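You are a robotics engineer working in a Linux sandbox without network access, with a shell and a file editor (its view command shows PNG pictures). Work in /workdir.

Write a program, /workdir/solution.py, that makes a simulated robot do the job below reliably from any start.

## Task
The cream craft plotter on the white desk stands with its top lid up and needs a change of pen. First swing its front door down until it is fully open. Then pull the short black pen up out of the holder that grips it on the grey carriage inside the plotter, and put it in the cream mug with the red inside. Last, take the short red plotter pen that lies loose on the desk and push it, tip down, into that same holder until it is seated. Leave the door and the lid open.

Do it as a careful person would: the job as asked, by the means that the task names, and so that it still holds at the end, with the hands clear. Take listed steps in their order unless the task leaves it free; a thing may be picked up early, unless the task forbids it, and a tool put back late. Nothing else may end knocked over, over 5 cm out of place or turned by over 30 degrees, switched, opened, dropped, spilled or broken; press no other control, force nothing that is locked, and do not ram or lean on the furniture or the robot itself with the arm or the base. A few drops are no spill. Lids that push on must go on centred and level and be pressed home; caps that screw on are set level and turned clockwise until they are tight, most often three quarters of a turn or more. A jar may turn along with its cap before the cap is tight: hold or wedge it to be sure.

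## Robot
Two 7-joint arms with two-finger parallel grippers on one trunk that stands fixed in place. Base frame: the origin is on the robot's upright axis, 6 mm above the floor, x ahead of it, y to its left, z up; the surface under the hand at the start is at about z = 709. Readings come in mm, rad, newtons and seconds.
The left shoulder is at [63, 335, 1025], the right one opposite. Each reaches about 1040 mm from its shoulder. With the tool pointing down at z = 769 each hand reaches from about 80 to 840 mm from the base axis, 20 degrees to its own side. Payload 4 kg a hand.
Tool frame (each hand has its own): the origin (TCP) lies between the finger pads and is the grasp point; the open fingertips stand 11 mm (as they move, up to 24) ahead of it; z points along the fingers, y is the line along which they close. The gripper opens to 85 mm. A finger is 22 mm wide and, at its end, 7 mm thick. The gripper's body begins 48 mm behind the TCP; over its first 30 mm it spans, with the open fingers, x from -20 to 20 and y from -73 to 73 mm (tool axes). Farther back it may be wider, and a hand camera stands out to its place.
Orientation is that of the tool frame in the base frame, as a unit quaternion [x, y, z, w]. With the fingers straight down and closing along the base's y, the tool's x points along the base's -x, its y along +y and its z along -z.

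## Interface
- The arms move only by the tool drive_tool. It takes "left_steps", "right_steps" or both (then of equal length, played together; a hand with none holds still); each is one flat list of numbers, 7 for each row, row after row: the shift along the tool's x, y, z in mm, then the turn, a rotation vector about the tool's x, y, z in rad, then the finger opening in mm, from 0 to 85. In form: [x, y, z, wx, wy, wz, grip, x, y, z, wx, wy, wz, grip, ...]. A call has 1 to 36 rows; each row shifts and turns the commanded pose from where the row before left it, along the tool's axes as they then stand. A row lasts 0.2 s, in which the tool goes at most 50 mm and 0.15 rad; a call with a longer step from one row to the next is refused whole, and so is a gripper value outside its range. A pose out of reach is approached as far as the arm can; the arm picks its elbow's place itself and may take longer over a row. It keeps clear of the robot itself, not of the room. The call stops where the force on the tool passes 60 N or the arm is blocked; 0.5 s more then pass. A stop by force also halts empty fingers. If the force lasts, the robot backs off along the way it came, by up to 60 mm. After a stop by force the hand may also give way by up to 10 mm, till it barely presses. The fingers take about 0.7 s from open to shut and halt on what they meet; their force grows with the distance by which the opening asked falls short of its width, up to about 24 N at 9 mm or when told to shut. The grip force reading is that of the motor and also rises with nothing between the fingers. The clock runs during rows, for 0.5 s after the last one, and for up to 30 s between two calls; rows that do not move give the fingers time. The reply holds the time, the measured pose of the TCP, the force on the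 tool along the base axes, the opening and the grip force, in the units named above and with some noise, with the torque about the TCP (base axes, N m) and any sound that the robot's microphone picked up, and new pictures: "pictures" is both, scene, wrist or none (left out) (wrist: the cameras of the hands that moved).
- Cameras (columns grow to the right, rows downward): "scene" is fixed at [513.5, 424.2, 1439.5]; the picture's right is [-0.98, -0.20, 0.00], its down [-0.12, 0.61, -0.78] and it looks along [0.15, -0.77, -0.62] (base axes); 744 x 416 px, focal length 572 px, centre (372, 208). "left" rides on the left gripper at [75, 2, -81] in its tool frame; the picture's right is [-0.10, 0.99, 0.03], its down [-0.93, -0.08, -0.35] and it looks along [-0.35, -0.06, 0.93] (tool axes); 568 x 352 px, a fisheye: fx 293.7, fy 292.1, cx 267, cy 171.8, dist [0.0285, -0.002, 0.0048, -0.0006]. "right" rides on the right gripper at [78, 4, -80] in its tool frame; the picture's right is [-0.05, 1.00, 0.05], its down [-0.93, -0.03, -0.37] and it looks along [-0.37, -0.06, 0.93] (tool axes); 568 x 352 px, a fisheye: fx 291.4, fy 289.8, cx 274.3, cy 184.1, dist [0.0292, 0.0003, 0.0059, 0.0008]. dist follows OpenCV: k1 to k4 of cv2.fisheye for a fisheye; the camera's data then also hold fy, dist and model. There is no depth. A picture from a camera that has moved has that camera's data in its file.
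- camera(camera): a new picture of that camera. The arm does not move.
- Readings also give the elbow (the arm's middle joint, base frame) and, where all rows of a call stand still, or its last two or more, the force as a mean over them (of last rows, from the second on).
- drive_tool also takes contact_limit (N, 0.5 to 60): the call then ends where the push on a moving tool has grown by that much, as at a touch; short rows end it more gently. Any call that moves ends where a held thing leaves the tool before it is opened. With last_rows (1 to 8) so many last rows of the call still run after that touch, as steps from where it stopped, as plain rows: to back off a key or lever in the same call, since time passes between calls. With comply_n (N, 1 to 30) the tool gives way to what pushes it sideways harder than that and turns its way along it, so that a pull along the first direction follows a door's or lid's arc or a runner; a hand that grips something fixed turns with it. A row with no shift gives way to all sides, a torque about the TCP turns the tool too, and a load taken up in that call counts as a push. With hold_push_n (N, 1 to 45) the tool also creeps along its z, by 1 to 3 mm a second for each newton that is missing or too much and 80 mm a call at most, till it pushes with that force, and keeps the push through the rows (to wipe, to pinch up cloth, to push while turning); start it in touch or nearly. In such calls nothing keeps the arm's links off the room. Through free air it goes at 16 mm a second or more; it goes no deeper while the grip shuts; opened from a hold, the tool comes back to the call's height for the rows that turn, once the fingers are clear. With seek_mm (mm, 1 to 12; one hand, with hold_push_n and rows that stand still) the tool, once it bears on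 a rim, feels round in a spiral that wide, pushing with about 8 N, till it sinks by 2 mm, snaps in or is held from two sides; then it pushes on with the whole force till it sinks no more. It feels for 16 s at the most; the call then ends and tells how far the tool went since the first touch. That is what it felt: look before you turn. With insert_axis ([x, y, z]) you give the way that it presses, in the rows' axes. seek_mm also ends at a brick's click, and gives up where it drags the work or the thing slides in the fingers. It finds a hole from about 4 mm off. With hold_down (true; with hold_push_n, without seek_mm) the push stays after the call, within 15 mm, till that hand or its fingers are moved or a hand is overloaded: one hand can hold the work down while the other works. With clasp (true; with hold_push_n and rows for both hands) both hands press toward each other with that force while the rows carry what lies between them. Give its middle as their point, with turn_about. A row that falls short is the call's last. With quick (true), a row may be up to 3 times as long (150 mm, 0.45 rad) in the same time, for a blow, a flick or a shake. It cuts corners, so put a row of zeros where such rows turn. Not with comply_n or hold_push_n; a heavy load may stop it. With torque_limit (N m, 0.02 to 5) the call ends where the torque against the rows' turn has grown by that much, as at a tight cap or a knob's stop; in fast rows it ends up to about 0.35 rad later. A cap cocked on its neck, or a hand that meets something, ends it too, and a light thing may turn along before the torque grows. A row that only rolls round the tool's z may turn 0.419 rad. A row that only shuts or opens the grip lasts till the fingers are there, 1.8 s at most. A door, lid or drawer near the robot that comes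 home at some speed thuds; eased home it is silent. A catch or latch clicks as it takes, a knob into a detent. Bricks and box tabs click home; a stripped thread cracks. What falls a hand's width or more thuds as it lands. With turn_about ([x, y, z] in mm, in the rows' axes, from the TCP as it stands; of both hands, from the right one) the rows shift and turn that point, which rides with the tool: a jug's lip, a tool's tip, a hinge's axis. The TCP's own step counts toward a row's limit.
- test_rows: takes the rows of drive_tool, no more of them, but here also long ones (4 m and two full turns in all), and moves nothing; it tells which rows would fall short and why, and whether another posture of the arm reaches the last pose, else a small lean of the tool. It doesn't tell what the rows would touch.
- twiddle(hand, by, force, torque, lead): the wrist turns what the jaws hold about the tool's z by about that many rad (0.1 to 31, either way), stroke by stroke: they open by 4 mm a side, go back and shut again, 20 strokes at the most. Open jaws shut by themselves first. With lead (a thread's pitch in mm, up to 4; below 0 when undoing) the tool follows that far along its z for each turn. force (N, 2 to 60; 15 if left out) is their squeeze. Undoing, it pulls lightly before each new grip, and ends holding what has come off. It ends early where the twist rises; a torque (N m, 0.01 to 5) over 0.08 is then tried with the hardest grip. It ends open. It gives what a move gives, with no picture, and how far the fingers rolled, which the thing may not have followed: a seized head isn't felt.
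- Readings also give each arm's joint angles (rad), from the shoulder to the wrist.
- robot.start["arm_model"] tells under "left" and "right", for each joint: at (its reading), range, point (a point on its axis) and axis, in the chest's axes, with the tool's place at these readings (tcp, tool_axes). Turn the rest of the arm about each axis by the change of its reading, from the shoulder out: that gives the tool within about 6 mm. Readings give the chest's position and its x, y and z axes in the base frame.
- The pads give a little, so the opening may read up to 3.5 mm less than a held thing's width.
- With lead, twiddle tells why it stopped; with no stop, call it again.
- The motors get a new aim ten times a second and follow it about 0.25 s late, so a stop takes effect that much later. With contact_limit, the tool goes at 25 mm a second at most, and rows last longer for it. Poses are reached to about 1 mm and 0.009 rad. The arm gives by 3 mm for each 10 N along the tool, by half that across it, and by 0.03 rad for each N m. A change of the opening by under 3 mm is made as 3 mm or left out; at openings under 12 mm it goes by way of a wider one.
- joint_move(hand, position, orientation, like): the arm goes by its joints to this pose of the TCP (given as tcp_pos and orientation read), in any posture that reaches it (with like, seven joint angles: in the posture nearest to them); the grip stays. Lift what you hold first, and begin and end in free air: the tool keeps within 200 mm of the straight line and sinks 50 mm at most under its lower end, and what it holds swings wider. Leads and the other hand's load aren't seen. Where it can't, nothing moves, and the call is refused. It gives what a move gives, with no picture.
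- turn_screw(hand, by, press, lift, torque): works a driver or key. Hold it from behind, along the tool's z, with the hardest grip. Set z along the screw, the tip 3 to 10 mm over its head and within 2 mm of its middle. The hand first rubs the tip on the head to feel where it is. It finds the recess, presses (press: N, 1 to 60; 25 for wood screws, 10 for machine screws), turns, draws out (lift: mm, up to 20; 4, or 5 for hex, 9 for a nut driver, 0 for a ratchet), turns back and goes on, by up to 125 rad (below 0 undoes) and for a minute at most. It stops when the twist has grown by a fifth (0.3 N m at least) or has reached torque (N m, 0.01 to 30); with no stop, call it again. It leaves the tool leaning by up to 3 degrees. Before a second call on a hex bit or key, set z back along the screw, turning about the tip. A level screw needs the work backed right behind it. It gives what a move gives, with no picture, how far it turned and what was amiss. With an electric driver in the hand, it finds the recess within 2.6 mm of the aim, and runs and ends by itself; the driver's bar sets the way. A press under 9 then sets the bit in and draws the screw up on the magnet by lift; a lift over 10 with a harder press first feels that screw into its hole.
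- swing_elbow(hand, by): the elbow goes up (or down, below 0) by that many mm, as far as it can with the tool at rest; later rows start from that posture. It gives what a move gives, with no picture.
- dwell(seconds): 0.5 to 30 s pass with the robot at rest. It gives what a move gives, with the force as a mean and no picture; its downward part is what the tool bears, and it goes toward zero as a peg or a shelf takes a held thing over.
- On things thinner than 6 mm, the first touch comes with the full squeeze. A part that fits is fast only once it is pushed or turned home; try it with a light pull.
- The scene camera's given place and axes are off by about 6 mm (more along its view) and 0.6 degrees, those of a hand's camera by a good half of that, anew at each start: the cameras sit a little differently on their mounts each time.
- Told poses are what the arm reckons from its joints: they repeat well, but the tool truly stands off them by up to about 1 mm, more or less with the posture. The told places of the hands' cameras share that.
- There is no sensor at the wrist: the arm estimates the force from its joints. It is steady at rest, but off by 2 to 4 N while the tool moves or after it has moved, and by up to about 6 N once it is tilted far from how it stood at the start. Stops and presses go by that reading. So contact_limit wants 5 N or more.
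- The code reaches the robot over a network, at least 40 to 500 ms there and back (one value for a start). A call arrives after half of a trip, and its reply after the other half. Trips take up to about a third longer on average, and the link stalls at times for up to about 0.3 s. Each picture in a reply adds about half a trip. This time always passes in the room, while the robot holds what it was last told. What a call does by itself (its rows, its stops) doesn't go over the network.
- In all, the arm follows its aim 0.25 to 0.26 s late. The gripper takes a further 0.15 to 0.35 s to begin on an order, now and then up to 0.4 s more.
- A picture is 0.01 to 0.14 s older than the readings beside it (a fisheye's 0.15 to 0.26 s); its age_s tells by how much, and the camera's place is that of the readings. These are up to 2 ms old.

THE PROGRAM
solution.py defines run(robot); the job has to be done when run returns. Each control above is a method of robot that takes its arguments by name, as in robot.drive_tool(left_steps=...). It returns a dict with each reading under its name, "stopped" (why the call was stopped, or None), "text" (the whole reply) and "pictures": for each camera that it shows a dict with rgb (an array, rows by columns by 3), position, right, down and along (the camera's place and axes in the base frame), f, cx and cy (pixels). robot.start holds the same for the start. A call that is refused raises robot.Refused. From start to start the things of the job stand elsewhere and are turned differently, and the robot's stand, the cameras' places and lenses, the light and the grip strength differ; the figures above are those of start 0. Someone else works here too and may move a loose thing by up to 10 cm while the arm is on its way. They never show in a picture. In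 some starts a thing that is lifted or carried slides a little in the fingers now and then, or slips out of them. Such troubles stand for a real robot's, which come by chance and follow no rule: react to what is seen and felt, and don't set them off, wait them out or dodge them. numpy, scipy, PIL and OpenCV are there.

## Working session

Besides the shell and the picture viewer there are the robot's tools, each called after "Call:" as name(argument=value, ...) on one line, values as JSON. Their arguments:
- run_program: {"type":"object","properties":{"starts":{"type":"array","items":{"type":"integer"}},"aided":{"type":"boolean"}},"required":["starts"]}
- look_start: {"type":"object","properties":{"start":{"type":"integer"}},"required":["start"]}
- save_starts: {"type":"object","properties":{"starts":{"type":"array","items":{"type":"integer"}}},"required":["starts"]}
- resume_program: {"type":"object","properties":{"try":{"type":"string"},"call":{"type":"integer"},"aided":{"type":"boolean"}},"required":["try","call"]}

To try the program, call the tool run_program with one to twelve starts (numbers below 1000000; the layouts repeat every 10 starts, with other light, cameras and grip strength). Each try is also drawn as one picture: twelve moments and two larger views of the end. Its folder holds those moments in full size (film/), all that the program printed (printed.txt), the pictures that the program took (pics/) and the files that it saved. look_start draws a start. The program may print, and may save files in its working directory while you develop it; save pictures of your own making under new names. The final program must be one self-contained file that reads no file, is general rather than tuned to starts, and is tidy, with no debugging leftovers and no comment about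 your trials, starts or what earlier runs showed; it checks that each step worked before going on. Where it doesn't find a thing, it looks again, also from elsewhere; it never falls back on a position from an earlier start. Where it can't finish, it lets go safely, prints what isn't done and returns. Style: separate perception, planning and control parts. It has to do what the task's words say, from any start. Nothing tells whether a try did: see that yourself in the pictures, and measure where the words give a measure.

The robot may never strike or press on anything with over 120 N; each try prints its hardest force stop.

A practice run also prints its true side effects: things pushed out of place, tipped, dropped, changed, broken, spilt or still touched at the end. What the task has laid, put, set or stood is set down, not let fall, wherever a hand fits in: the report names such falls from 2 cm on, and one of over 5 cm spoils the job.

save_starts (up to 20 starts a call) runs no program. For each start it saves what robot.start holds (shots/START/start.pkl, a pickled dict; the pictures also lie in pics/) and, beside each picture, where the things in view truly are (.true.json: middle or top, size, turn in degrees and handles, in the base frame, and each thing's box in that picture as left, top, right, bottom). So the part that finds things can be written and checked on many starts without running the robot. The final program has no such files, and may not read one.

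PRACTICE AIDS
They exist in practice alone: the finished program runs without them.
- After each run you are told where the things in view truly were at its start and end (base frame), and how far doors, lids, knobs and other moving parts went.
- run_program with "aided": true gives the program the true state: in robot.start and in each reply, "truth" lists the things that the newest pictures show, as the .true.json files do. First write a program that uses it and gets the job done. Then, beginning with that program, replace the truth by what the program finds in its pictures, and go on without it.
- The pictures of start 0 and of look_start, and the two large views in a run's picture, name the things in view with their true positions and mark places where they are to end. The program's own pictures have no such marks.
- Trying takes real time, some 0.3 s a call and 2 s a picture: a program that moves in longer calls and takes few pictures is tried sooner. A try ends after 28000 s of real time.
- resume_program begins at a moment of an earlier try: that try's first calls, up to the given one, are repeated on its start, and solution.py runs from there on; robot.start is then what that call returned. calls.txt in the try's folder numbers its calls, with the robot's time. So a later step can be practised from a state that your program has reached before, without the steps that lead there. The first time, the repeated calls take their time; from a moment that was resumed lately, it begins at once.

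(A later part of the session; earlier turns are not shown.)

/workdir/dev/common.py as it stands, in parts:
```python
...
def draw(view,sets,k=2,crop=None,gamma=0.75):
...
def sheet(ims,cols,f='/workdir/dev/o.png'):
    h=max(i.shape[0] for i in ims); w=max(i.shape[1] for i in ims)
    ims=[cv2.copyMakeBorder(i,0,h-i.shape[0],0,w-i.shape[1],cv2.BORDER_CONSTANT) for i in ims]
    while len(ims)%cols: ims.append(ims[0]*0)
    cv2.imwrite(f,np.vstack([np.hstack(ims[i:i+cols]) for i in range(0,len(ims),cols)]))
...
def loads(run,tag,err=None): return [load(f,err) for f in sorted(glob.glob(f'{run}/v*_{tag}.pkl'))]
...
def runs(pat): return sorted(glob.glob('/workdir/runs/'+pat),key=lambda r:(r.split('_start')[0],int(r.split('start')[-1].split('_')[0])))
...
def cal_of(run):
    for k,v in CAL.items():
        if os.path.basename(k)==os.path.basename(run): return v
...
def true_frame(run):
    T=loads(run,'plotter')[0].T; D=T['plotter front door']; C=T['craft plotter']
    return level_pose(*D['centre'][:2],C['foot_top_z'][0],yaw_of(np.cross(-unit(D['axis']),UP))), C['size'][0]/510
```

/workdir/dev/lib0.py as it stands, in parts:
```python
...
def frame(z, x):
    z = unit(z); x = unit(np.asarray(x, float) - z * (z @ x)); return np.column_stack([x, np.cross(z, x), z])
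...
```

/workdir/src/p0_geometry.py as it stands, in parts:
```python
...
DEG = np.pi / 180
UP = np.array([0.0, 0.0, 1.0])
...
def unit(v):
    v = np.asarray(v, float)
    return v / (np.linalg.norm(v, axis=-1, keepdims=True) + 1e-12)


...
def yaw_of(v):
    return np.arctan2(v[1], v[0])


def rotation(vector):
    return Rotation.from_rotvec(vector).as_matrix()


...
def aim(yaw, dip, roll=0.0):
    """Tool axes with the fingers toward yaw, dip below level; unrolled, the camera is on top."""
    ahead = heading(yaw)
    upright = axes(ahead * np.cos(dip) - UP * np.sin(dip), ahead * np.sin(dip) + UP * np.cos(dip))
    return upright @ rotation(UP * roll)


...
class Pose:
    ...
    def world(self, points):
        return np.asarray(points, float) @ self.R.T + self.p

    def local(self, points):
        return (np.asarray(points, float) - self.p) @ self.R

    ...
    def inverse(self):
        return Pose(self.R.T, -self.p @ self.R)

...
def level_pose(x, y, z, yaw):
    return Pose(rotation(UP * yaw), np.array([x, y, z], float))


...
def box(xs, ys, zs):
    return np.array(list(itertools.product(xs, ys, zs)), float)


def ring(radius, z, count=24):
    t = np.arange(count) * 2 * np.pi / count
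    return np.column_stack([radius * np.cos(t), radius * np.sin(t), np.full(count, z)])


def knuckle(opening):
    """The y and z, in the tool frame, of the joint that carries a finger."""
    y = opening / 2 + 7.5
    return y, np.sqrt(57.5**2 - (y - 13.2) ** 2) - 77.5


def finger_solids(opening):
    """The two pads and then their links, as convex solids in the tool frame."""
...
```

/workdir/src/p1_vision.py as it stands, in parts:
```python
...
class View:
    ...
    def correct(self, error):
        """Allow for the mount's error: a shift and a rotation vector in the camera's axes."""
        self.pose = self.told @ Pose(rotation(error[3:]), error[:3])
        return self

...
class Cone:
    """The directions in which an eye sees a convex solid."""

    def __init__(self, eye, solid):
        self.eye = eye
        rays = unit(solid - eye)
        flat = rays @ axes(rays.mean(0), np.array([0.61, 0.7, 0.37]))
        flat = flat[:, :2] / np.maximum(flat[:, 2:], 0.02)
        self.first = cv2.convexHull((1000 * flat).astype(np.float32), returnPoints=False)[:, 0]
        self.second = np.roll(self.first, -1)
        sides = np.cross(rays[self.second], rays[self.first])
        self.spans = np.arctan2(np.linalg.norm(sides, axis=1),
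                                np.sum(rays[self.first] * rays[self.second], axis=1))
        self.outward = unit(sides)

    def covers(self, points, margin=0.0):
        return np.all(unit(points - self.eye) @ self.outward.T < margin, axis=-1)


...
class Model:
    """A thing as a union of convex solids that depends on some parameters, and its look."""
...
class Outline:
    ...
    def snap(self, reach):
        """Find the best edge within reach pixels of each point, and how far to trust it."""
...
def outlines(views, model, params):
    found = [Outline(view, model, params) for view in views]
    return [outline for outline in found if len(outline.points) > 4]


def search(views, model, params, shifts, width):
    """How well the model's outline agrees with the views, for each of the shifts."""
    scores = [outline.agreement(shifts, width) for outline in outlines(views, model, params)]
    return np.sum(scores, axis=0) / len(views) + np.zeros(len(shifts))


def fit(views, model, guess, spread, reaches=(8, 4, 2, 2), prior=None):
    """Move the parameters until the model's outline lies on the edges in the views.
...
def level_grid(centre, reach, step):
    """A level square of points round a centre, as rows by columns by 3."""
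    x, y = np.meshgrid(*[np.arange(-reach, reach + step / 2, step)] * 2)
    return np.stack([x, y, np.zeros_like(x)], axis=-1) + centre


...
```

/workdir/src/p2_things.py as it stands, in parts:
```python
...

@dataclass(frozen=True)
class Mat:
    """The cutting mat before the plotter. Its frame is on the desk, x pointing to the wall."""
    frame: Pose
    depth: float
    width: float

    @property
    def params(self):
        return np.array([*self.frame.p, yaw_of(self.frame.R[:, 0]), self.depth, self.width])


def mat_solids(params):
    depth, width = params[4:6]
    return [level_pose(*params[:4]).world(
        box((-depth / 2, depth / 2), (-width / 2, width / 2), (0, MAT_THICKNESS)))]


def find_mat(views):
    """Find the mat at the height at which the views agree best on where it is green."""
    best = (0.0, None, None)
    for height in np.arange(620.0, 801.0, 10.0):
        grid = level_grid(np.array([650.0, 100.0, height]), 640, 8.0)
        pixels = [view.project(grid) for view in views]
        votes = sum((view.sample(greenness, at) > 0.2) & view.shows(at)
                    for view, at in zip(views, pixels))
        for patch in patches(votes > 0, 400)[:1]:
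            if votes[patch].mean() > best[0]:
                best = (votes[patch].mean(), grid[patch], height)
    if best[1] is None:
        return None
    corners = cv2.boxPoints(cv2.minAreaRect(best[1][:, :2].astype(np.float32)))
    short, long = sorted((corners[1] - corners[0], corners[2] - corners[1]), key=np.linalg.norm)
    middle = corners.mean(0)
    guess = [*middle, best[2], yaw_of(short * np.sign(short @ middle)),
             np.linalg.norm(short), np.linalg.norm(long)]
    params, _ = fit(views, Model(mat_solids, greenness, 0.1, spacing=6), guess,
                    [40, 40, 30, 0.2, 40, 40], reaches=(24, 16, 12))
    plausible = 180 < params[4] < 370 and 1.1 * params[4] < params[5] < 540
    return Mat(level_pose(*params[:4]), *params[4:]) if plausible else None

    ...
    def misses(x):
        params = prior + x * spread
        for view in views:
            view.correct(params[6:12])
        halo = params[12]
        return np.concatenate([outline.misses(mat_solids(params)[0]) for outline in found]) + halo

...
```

```bash
cd /workdir
python3 - <<'E'
import re
p='/workdir/src/p1_vision.py'; s=open(p).read()
s=s.replace('''    """The directions in which an eye sees a convex solid."""
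''','''    """The directions in which an eye sees a convex solid.

    A solid of two vertices is a lone edge, with its inside on the right as seen.
    """
''')
s=s.replace('''        self.second = np.roll(self.first, -1)
''','''        self.second = np.roll(self.first, -1)
        if len(solid) == 2:
            self.first, self.second = np.array([[0], [1]])
''')
s=s.replace('''        return np.all(unit(points - self.eye) @ self.outward.T < margin, axis=-1)
''','''        inside = np.all(unit(points - self.eye) @ self.outward.T < margin, axis=-1)
        return inside & (len(self.outward) > 1)
''')
open(p,'w').write(s)
p='/workdir/src/p2_things.py'; s=open(p).read()
s+='''@dataclass(frozen=True)
class Plotter:
    """The plotter. Its frame is on the desk under the middle of the door, x pointing inward."""
    frame: Pose
    scale: np.ndarray
    door_angle: float

    HINGE = 19.0
    DOOR_TOP = 117.0
    DOOR_END = 176.0
    TOP = 129.0
    FULLY_OPEN = 88 * DEG

    @staticmethod
    def of(params):
        return Plotter(level_pose(*params[:4]), params[4] + np.array([params[5], 0, params[6]]),
                       params[7])

    @property
    def yaw(self):
        return yaw_of(self.frame.R[:, 0])

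    @property
    def params(self):
        depth, width, height = self.scale
        return np.array([*self.frame.p, self.yaw, width, depth - width, height - width,
                         self.door_angle])

    def at(self, points):
        """Where points of a plotter of nominal size are on this one."""
        return self.frame.world(np.asarray(points, float) * self.scale)

    def on_door(self, points, angle):
        """Where points that turn with the door are, when it is open by an angle."""
        hinge = self.HINGE * UP
        return self.at(Pose(rotation([0, -angle, 0]), hinge).world(points - hinge))


def plotter_solids(params):
    """The door, the lid and the inner edges of the right housing: all lighter than beside."""
    plotter = Plotter.of(params)
    end, top = Plotter.DOOR_END, Plotter.TOP
    door = box((-4, 4), (2.5 - end, end - 2.5), (Plotter.HINGE, Plotter.DOOR_TOP))
    lid = np.vstack([box((x, x + 6), (2 - end, end - 2), [z]) for x, z in ((126, 128), (130, 256))])
    corner = [-4.5, -end, top]
    return [plotter.on_door(door, plotter.door_angle), plotter.at(lid),
            plotter.at([[-4.5, -end, 25], corner]), plotter.at([corner, [125, -end, top]])]


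def find_plotter(views, expected, door_angles):
    """Find the plotter near where it is expected, and its door near one of the angles."""
    model = Model(plotter_solids, lightness, 0.04, spacing=5)
    shifts = level_grid(np.zeros(3), 60, 4.0).reshape(-1, 3)
    best = (-1.0, None)
    for turn, angle in itertools.product(np.arange(-8, 9, 2) * DEG, door_angles):
        params = replace(expected, door_angle=angle).params + turn * np.eye(8)[3]
        scores = search(views, replace(model, spacing=12), params, shifts, 4)
        params[:3] += shifts[scores.argmax()]
        best = max(best, (scores.max(), params), key=lambda pair: pair[0])
    params, on_edge = fit(views, model, best[1], [20, 20, 1, 0.1, 0.1, 0.02, 0.02, 0.1],
                          reaches=(14, 8, 4, 2, 2))
    return Plotter.of(params), on_edge, best[0]


'''
open(p,'w').write(s)
E
cat > dev/t_plotter.py <<'E'
exec(open('/workdir/dev/common.py').read())
ims=[]
for run in runs('007_*'):
    mp,err=cal_of(run); F,s=true_frame(run)
    M=level_pose(*mp[:4]); exp=Plotter(Pose(M.R,M.world([157,-20,0])),np.ones(3),0.)
    V=loads(run,'survey',err)[-2:]+loads(run,'plotter',err)
    t=time.time(); P,q,sc=find_plotter(V,exp,[0.]); t=time.time()-t
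    print(run[-6:],'shut',F.local(P.frame.p),'yaw %.2f'%((P.yaw-yaw_of(F.R[:,0]))/DEG),100*(P.scale-s),'door %.1f q %.2f sc %.2f t %.1f'%(P.door_angle/DEG,q,sc,t))
    m=Model(plotter_solids, lightness, 0.04, spacing=5)
    if run[-1] in '05': ims.append(draw(V[0],[o.points for o in outlines(V[:1],m,P.params)],1.6))
    if run[-1]=='8': continue
    V=loads(run,'open',err)+loads(run,'pen',err)[:1]
    t=time.time(); P,q,sc=find_plotter(V,P,np.arange(0,90,11)*DEG); t=time.time()-t
    D=V[0].T['plotter front door']
    print('       open',F.local(P.frame.p),'yaw %.2f'%((P.yaw-yaw_of(F.R[:,0]))/DEG),100*(P.scale-s),'door %.1f q %.2f sc %.2f t %.1f'%(P.door_angle/DEG,q,sc,t),'moved',np.array(D['pivot'])-loads(run,'plotter')[0].T['plotter front door']['pivot'])
    if run[-1] in '05': ims.append(draw(V[0],[o.points for o in outlines(V[:1],m,P.params)],1.6))
sheet(ims,2)
E
python3 dev/t_plotter.py
```

```text
start0 shut [-0.61 -1.29 -2.02] yaw 0.10 [-3.65 -1.59  0.43] door -0.4 q 0.96 sc 0.82 t 0.4
       open [ 4.16  0.98 -2.3 ] yaw -0.01 [ 2.18  1.17 -5.27] door 91.1 q 0.88 sc 0.95 t 1.9 moved [0. 0. 0.]
start1 shut [ 0.66 -0.37 -2.37] yaw 0.05 [-2.3  -0.48  1.75] door 0.3 q 0.99 sc 0.71 t 0.4
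       open [ 3.02  2.05 -0.9 ] yaw -0.18 [ 1.6   1.43 -3.61] door 90.8 q 0.90 sc 0.90 t 1.8 moved [0. 0. 0.]
start2 shut [-1.24 -1.9  -1.23] yaw -0.19 [-3.66 -1.64  0.94] door 0.0 q 0.94 sc 0.77 t 0.4
       open [ 5.01  0.88 -2.32] yaw -0.25 [ 3.17  2.37 -5.2 ] door 93.8 q 0.83 sc 0.91 t 1.9 moved [0. 0. 0.]
start4 shut [ 0.48 -0.85 -1.74] yaw -0.13 [-2.38 -0.76  1.38] door 0.1 q 0.97 sc 0.85 t 0.4
       open [ 5.45 -0.01 -1.67] yaw -0.20 [ 0.61  1.57 -2.69] door 97.6 q 0.82 sc 0.94 t 1.9 moved [0. 0. 0.]
start5 shut [ 0.06 -0.23 -0.79] yaw 0.12 [-1.82 -0.43  1.8 ] door -0.1 q 0.85 sc 0.78 t 0.4
       open [5.01 0.93 0.34] yaw -0.02 [ 2.12  2.4  -3.01] door 92.5 q 0.91 sc 0.97 t 2.0 moved [0. 0. 0.]
start6 shut [-0.48 -2.95 -2.82] yaw -0.10 [-2.42 -0.68  1.73] door 0.1 q 0.96 sc 0.87 t 0.4
       open [ 2.71 -4.6  -1.21] yaw -0.18 [ 2.24  3.77 -4.5 ] door 91.8 q 0.83 sc 0.98 t 1.8 moved [0. 0. 0.]
start7 shut [-0.64 -0.71 -0.55] yaw 0.01 [-3.39 -1.62  0.63] door -0.0 q 0.97 sc 0.82 t 0.4
       open [ 3.86 -0.4  -0.92] yaw -0.15 [ 0.96  1.28 -4.67] door 95.5 q 0.84 sc 0.95 t 1.8 moved [0. 0. 0.]
start8 shut [ 1.23 -1.11 -1.76] yaw 0.08 [-2.54 -0.7   1.23] door -0.0 q 0.97 sc 0.84 t 0.4
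```

View /workdir/dev/o.png

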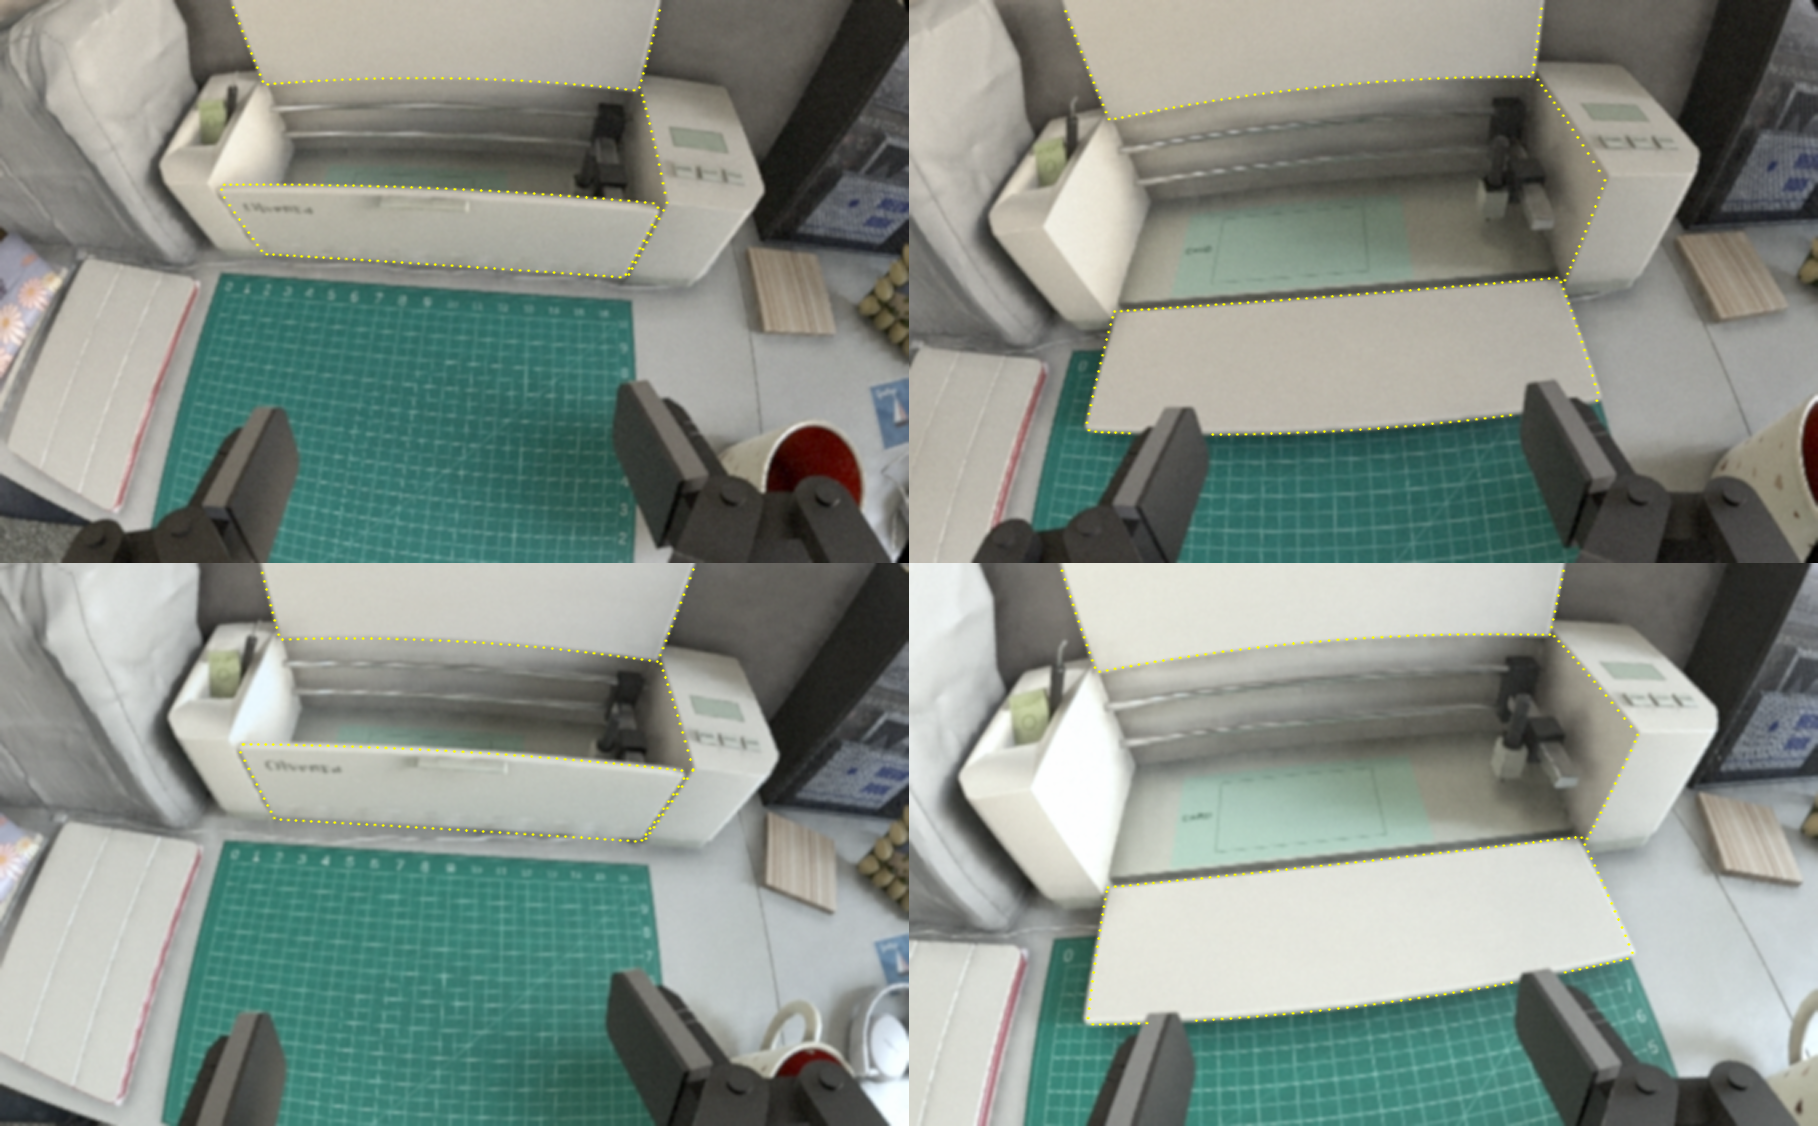

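```bash
cd /workdir && cat > dev/t_pads.py <<'E'
exec(open('/workdir/dev/common.py').read())
import copy
G=np.array([0,0,0,0.])  # inner, outer, tip, halfwidth offsets
def pads(opening,g):
    y,z=knuckle(opening)
    b=box((-11-g[3],11+g[3]),(y-7.5+g[0],y-1+g[1]),(z+7,z+44.5+g[2]))
    return [b,b*[1,-1,1]]
def brightness(rgb): return np.sqrt(rgb.max(-1)/40)
def own(v):
    w=copy.copy(v); w.pose=w.told=v.tool.inverse()@v.told; w.tool=None; return w
def padcal(views,g,free=False,prior=None):
    W=[own(v) for v in views]; m=W[0].told; op=np.mean([v.opening for v in views])
    def move(e): return m@Pose(rotation(e[3:6]),e[:3]).inverse()@m.inverse()
    sol=lambda e:[move(e).world(s) for s in pads(op,g+e[6:])]
    e=np.zeros(10)
    if prior is not None: e[:6]=prior
    p0=e.copy()
    sp=([3.5]*3+[.006]*3+[0]*4) if not free else ([.01]*3+[.00001]*3+[3]*4)
    for reaches in ((24,16,8),(4,2,2)):
        M=Model(sol,brightness,-0.08,tuple(move(e).world(s) for s in finger_solids(op)[4:]))
        e,q=fit(W,M,e,sp,reaches,prior=p0)
    return e,q,W,M
if __name__=='__main__':
  ims=[]
  for run in runs('007_*'):
    V=[v for v in loads(run,'*') if v.cam=='left'][:3]
    err=cal_of(run)[1]
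    e,q,W,M=padcal(V,G)
    m=W[0].told
    sh=lambda e:(m@Pose(rotation(e[3:6]),e[:3])@m.inverse()).p
    print(run[-6:],'pads',sh(e),e[3:6]/DEG,'mat',sh(err),err[3:]/DEG,'diff',sh(e)-sh(err),'q %.2f'%q, V[0].opening)
    o=outlines(W[1:2],M,e)
    if len(ims)<8:
      for sg in (-1,1): ims.append(draw(W[1],[o[0].points[::2]],4,(np.array([0,sg*46,-5.]),110,120)))
  sheet(ims,4)
E
python3 dev/t_pads.py
```

```text
start0 pads [ 1.87  1.9  -0.9 ] [0.02 0.11 0.09] mat [1.46 1.25 0.73] [-0.19  0.1  -0.04] diff [ 0.41  0.65 -1.63] q 0.48 85.1
start1 pads [4.34 0.57 2.78] [ 0.05 -0.29 -0.92] mat [-2.02  0.13  1.24] [ 0.06 -0.39 -0.23] diff [6.35 0.45 1.55] q 0.54 85.1
start2 pads [ 0.65 -1.46  0.65] [-0.04 -0.05  0.06] mat [ 0.14 -1.89  1.02] [-0.09 -0.04  0.12] diff [ 0.51  0.44 -0.37] q 0.49 85.1
start4 pads [ 3.63  2.16 -0.65] [ 0.08 -0.1  -0.28] mat [ 4.07  2.53 -1.73] [ 0.15 -0.   -0.39] diff [-0.43 -0.37  1.08] q 0.47 85.2
start5 pads [ 5.67 -1.02  6.2 ] [0.19 0.09 0.22] mat [-0.58 -1.72  2.89] [-0.25  0.03  0.54] diff [6.25 0.7  3.31] q 0.53 85.2
start6 pads [ 0.72 -2.1   2.14] [0.15 0.09 0.13] mat [ 1.8 -1.2  1.8] [ 0.1   0.15 -0.1 ] diff [-1.08 -0.9   0.34] q 0.54 85.3
start7 pads [-0.85 -2.99  0.12] [-0.11 -0.15 -0.47] mat [-0.4  -2.7   0.37] [-0.13  0.09 -0.65] diff [-0.45 -0.29 -0.25] q 0.58 85.1
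start8 pads [ 4.57 -1.4  -1.54] [-0.07  0.11 -0.17] mat [ 0.81 -3.2   3.18] [-0.13  0.    0.08] diff [ 3.76  1.79 -4.72] q 0.53 85.2
```

View /workdir/dev/o.png

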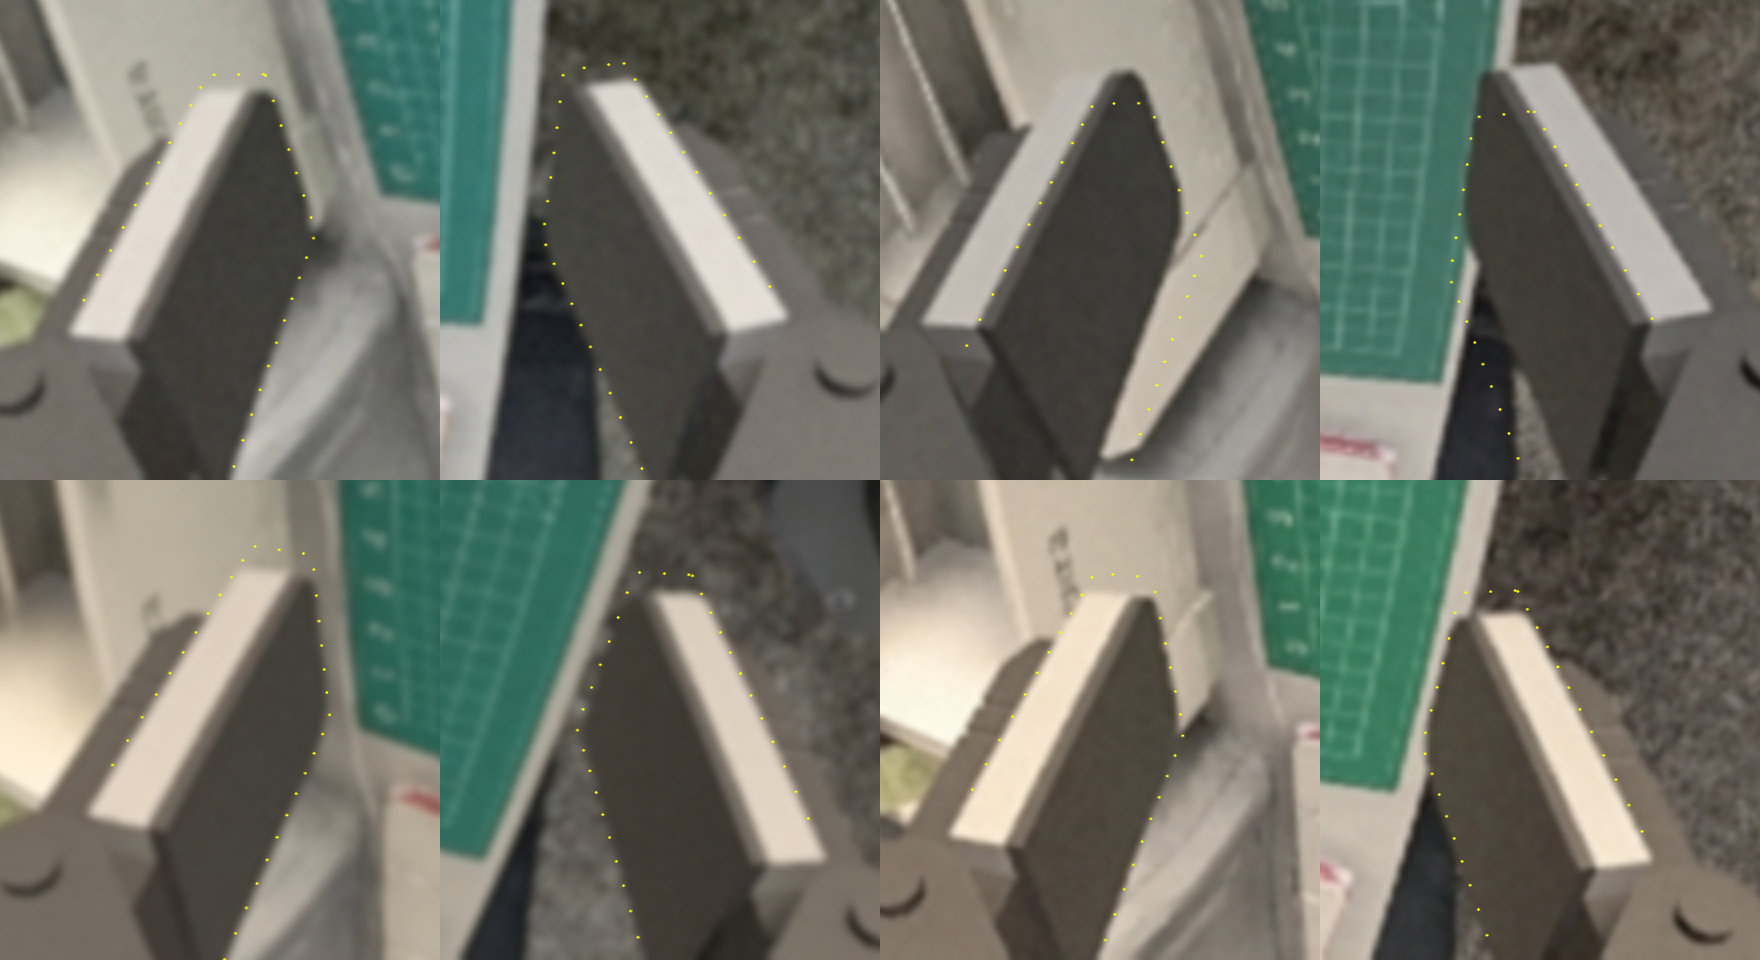

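```bash
cd /workdir && python3 - <<'E'
s=open('dev/t_pads.py').read()
s=s.replace("G=np.array([0,0,0,0.])","G=np.array([0,-4.7,-1,0.])").replace("v.cam=='left'][:3]","v.cam=='left'][2:6]").replace("-0.08","-0.05")
open('dev/t_pads.py','w').write(s)
E
python3 dev/t_pads.py
```

```text
start0 pads [ 2.66  1.84 -1.89] [-0.05 -0.02  0.08] mat [1.46 1.26 0.72] [-0.19  0.1  -0.04] diff [ 1.2   0.59 -2.61] q 0.85 85.1
start1 pads [-2.7   0.45  1.63] [-0.02 -0.4  -0.18] mat [-2.01  0.13  1.24] [ 0.06 -0.39 -0.23] diff [-0.69  0.32  0.39] q 0.95 85.1
start2 pads [ 1.8  -1.41 -0.15] [-0.2   0.08 -0.15] mat [ 0.14 -1.89  1.02] [-0.09 -0.04  0.12] diff [ 1.66  0.48 -1.17] q 0.86 85.1
start4 pads [ 4.2   2.17 -2.03] [-0.11 -0.01 -0.48] mat [ 4.06  2.54 -1.72] [ 0.15 -0.   -0.39] diff [ 0.13 -0.37 -0.31] q 0.78 85.2
start5 pads [-2.13 -0.68  4.17] [-0.03  0.04  0.61] mat [-0.58 -1.74  2.88] [-0.25  0.03  0.54] diff [-1.55  1.06  1.29] q 0.83 85.2
start6 pads [ 1.28 -2.56  1.54] [0.   0.17 0.04] mat [ 1.8  -1.21  1.8 ] [ 0.1   0.15 -0.1 ] diff [-0.52 -1.35 -0.26] q 0.88 85.3
start7 pads [-0.2  -3.02 -0.82] [-0.03  0.13 -0.62] mat [-0.39 -2.7   0.38] [-0.13  0.09 -0.65] diff [ 0.19 -0.32 -1.2 ] q 0.85 85.1
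start8 pads [ 0.39 -3.34  1.54] [ 0.03  0.08 -0.03] mat [ 0.81 -3.19  3.19] [-0.13  0.    0.08] diff [-0.42 -0.15 -1.65] q 0.78 85.2
```

View /workdir/dev/o.png

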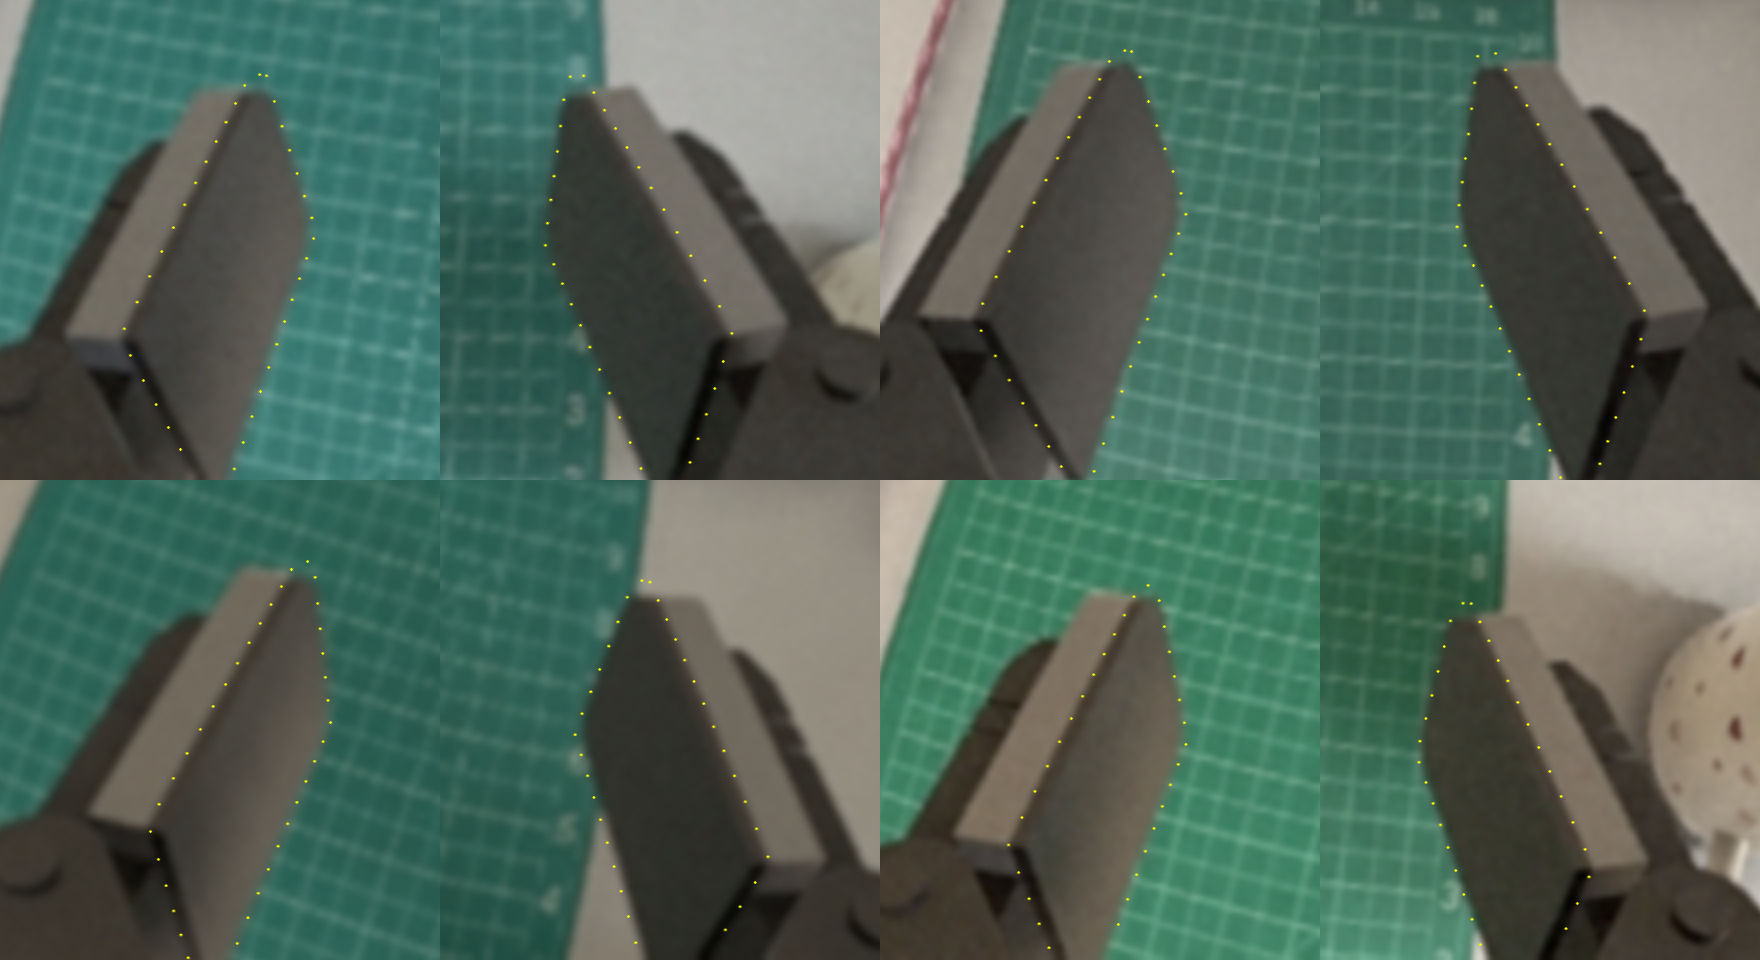

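```bash
cd /workdir && cat > dev/bundle.py <<'E'
exec(open('/workdir/dev/common.py').read())
import copy
def brightness(rgb): return np.sqrt(rgb.max(-1)/40)
G0=dict(p_in=0,p_th=1.8,p_tip=43.5,p_w=11,p_base=7,p_ch=1.5,
 d_x0=-4,d_x1=4,d_y=173.5,d_z0=19,d_z1=117,l_x0=126,l_x1=130,l_y=174,l_z0=128,l_z1=256,h_x=-4.5,h_y=176,h_z=129,
 r=5.3,top=41,c_r=8.4,c_0=0,c_1=3.5,s_x0=-13,s_x1=13,s_y0=-10,s_y1=-36,s_z0=-11,s_z1=15,k_x0=47,k_x1=65,k_y0=-10,k_y1=-38,k_z1=40,k_z0=-25,
 b_w=9.3,b_0=-27)
K=list(G0)
class D(dict): __getattr__=dict.__getitem__
def pads(op,g):
    y,z=knuckle(op); ys=(y-7.5+g.p_in,y-7.5+g.p_in+g.p_th)
    b=np.vstack([box((-g.p_w,g.p_w),ys,(z+g.p_base,z+g.p_tip-g.p_ch)),box((g.p_ch-g.p_w,g.p_w-g.p_ch),ys,[z+g.p_tip])])
    return [b,b*[1,-1,1]]
def plot(P,g):
    door=box((g.d_x0,g.d_x1),(-g.d_y,g.d_y),(g.d_z0,g.d_z1))
    lid=np.vstack([box((x,x+6),(-g.l_y,g.l_y),[z]) for x,z in ((g.l_x0,g.l_z0),(g.l_x1,g.l_z1))]); c=[g.h_x,-g.h_y,g.h_z]
    return [P.on_door(door,P.door_angle),P.at(lid),P.at([[g.h_x,-g.h_y,25],c]),P.at([c,[125,-g.h_y,g.h_z]])]
def dark(H,s,g):
    return [H.world(b*s) for b in (np.vstack([ring(g.r,g.c_1),ring(g.r,g.top)]),np.vstack([ring(g.c_r,g.c_0),ring(g.c_r,g.c_1)]),box((g.s_x0,g.s_x1),(g.s_y0,g.s_y1),(g.s_z0,g.s_z1)),box((g.k_x0,g.k_x1),(g.k_y0,g.k_y1),(g.k_z0,g.k_z1)))]
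R=[]
for run in runs('007_*'):
    mp,err=cal_of(run); F,s=true_frame(run); r=D(); r['run']=run
    r['S']=loads(run,'survey'); r['P']=loads(run,'plotter'); ok=run[-1]!='8'
    r['O']=loads(run,'open') if ok else []; r['N']=loads(run,'pen') if ok else []
    r['W']=[]
    for v in r.S[2:]+r.P+r.O:
        w=copy.copy(v); w.pose=w.told=v.tool.inverse()@v.told; w.tool=None; r.W.append(w)
    T=r.P[0].T; mp=np.array(mp); mp[:2]=T['grid craft mat']['centre'][:2]; mp[2]=F.p[2]; mp[4:6]=T['grid craft mat']['size'][1::-1]
    r['x0']=np.concatenate([np.zeros(6),mp,F.p,[yaw_of(F.R[:,0]),s],T['plotter pen_up']['centre'],np.zeros(3)])
    r['sp']=np.array([2.5]*3+[.004]*3+[.4,.4,.4,.02,1,1]+[.4,.4,.4,.01,.001]+[.4]*3+[.6]*3)
    r['x']=np.zeros(len(r.x0)); r.x[:6]=err/r.sp[:6]; R.append(r)
def groups(r,x,g):
    p=r.x0+x*r.sp; off=p[20:23]
    for v in r.S+r.P+r.O+r.N+r.W: v.correct(p[:6])
    F=level_pose(*(p[12:15]+off),p[15]); s=p[16]; H=Pose(F.R,p[17:20]+off); mp=p[6:12].copy(); mp[:3]+=off
    bar=H.world(s*box((-50,-13),(-16,-33),(-5,9))); bar2=H.world(s*box((13,47),(-16,-33),(-5,9)))
    return [(r.W,pads(85.15,g),brightness,-.05,tuple(finger_solids(85.15)[4:]),6),(r.S,mat_solids(mp),greenness,.1,(),16),
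      (r.S[-2:]+r.P,plot(Plotter(F,np.ones(3)*s,0),g),lightness,.04,(),12),(r.O+r.N[:1],plot(Plotter(F,np.ones(3)*s,88*DEG),g),lightness,.04,(),12),
      (r.N,dark(H,s,g),lightness,-.04,(bar,),4)]
gx=np.zeros(len(K)); g0=np.array(list(G0.values()),float); gs=np.array([1 if k[0]=='p' else 10 if k[0]=='k' else 3 for k in K])
mk=lambda gx:D(zip(K,g0+gx*gs))
for reach in (8,6,4,3,2,2):
    Hs=np.diag(np.ones(len(K))); bs=gx.copy(); back=[]; stats=[]
    for r in R:
        O=[outlines(V,Model(lambda _,S=S:S,ch,c,h,sp),None) for V,S,ch,c,h,sp in groups(r,r.x,mk(gx))]
        for o in sum(O,[]): o.snap(reach)
        def res(x,gx): return np.concatenate([o.misses(np.vstack(G[1])) for G,os_ in zip(groups(r,x,mk(gx)),O) for o in os_])
        m=res(r.x,gx); w=np.concatenate([o.trust for o in sum(O,[])])/np.sqrt(1+(m/(reach/4))**2)/1.5
        Jx=np.array([(res(r.x+.01*e,gx)-m)/.01 for e in np.eye(len(r.x))]).T*w[:,None]; Jg=np.array([(res(r.x,gx+.01*e)-m)/.01 for e in np.eye(len(K))]).T*w[:,None]
        A=np.linalg.inv(Jx.T@Jx+np.eye(len(r.x))); B=Jx.T@Jg; bx=Jx.T@(m*w)+r.x
        Hs+=Jg.T@Jg-B.T@A@B; bs+=Jg.T@(m*w)-B.T@A@bx; back.append((A,B,bx)); stats.append(np.median(abs(m)))
    dg=-np.linalg.solve(Hs,bs); gx+=dg
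    for r,(A,B,bx) in zip(R,back): r['x']=r.x-A@(bx+B@dg)
    print(reach,np.array(stats))
print({k:round(v,1) for k,v in mk(gx).items()})
for r in R: d=r.x*r.sp; print(r.run[-1],d[:3],d[3:6]/DEG,'mat',d[[6,7,8,10,11]],'pl',d[12:15],'pen',d[17:20],'off',d[20:])
pickle.dump({r.run:((r.x0+r.x*r.sp)[6:12],(r.x*r.sp)[:6]) for r in R},open('/workdir/dev/cal.pkl','wb'))
ims=[]
for r in (R[0],R[4]):
  G=groups(r,r.x,mk(gx))[4]
  for v in r.N: ims.append(draw(v,[o.points for o in outlines([v],Model(lambda _:G[1],*G[2:]),None)],3,(r.x0[17:20]+[0,-15,10],150,160)))
sheet(ims,4)
E
time python3 dev/bundle.py
```

```text
8 [1.7  0.73 1.35 0.97 1.03 1.81 0.95 0.9 ]
6 [0.56 0.31 0.41 0.41 0.58 0.41 0.34 0.34]
4 [0.41 0.28 0.37 0.35 0.55 0.27 0.3  0.28]
3 [0.37 0.28 0.34 0.33 0.53 0.26 0.29 0.26]
2 [0.37 0.28 0.34 0.32 0.52 0.25 0.29 0.25]
2 [0.37 0.28 0.34 0.31 0.52 0.25 0.29 0.25]
{'p_in': np.float64(0.3), 'p_th': np.float64(1.6), 'p_tip': np.float64(44.5), 'p_w': np.float64(10.8), 'p_base': np.float64(7.2), 'p_ch': np.float64(3.0), 'd_x0': np.float64(-2.3), 'd_x1': np.float64(3.1), 'd_y': np.float64(173.8), 'd_z0': np.float64(15.5), 'd_z1': np.float64(118.2), 'l_x0': np.float64(125.3), 'l_x1': np.float64(130.3), 'l_y': np.float64(173.7), 'l_z0': np.float64(125.8), 'l_z1': np.float64(257.1), 'h_x': np.float64(-4.0), 'h_y': np.float64(176.4), 'h_z': np.float64(129.1), 'r': np.float64(4.7), 'top': np.float64(41.1), 'c_r': np.float64(7.9), 'c_0': np.float64(-0.8), 'c_1': np.float64(3.7), 's_x0': np.float64(-10.8), 's_x1': np.float64(10.6), 's_y0': np.float64(-10.7), 's_y1': np.float64(-35.4), 's_z0': np.float64(-11.1), 's_z1': np.float64(15.8), 'k_x0': np.float64(55.8), 'k_x1': np.float64(69.1), 'k_y0': np.float64(-13.6), 'k_y1': np.float64(-40.1), 'k_z1': np.float64(35.2), 'k_z0': np.float64(-32.3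), 'b_w': np.float64(9.3), 'b_0': np.float64(-27.0)}
0 [ 1.37 -2.7  -2.72] [-0.17  0.05  0.  ] mat [ 0.02 -0.06 -0.36 -1.33 -0.8 ] pl [-0.21 -0.19  0.07] pen [ 0.22  0.13 -0.05] off [ 0.08 -0.27 -0.76]
1 [1.4  1.4  2.43] [ 0.01 -0.41 -0.12] mat [-0.02  0.16 -0.1  -0.12 -0.48] pl [-0.09  0.25 -0.16] pen [ 0.1  -0.37  0.21] off [-0.02  0.1  -0.1 ]
2 [-1.06 -2.33 -0.68] [-0.22 -0.1  -0.01] mat [ 0.31  0.05 -0.11 -0.64 -0.02] pl [-0.02 -0.4   0.08] pen [-0.25  0.17  0.04] off [ 0.1  -0.41  0.03]
4 [ 1.67 -3.35 -3.36] [ 0.07  0.06 -0.65] mat [ 0.31  0.69  0.07 -0.39  0.03] pl [ 0.3  -0.35  0.34] pen [-0.61 -0.19 -0.56] off [-0.01  0.34 -0.34]
5 [-0.62  0.12  4.66] [-0.2  -0.07  0.25] mat [ 0.42  0.48 -0.09 -1.25 -0.72] pl [ 0.02 -0.14  0.16] pen [-0.21 -0.38  0.02] off [ 0.52 -0.07  0.19]
6 [-3.2  -1.48  0.47] [ 0.18  0.24 -0.04] mat [ 0.04 -0.17 -0.39 -0.94 -0.4 ] pl [-0.05 -0.3   0.03] pen [ 0.13 -0.05  0.17] off [ 0.26 -1.17 -0.44]
7 [-3.51  0.07 -0.84] [-0.06  0.1  -0.53] mat [ 0.07 -0.07 -0.25 -1.1  -0.65] pl [-0.15  0.07 -0.05] pen [ 0.16 -0.02  0.16] off [ 0.19 -0.04 -0.31]
8 [-3.31 -1.38  1.25] [0.01 0.02 0.02] mat [ 0.41  0.13  0.02 -1.31  0.03] pl [-0.12 -0.13  0.03] pen [0. 0. 0.] off [0.66 0.01 0.12]
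real	0m5.390s
user	0m9.427s
sys	0m0.312s
```

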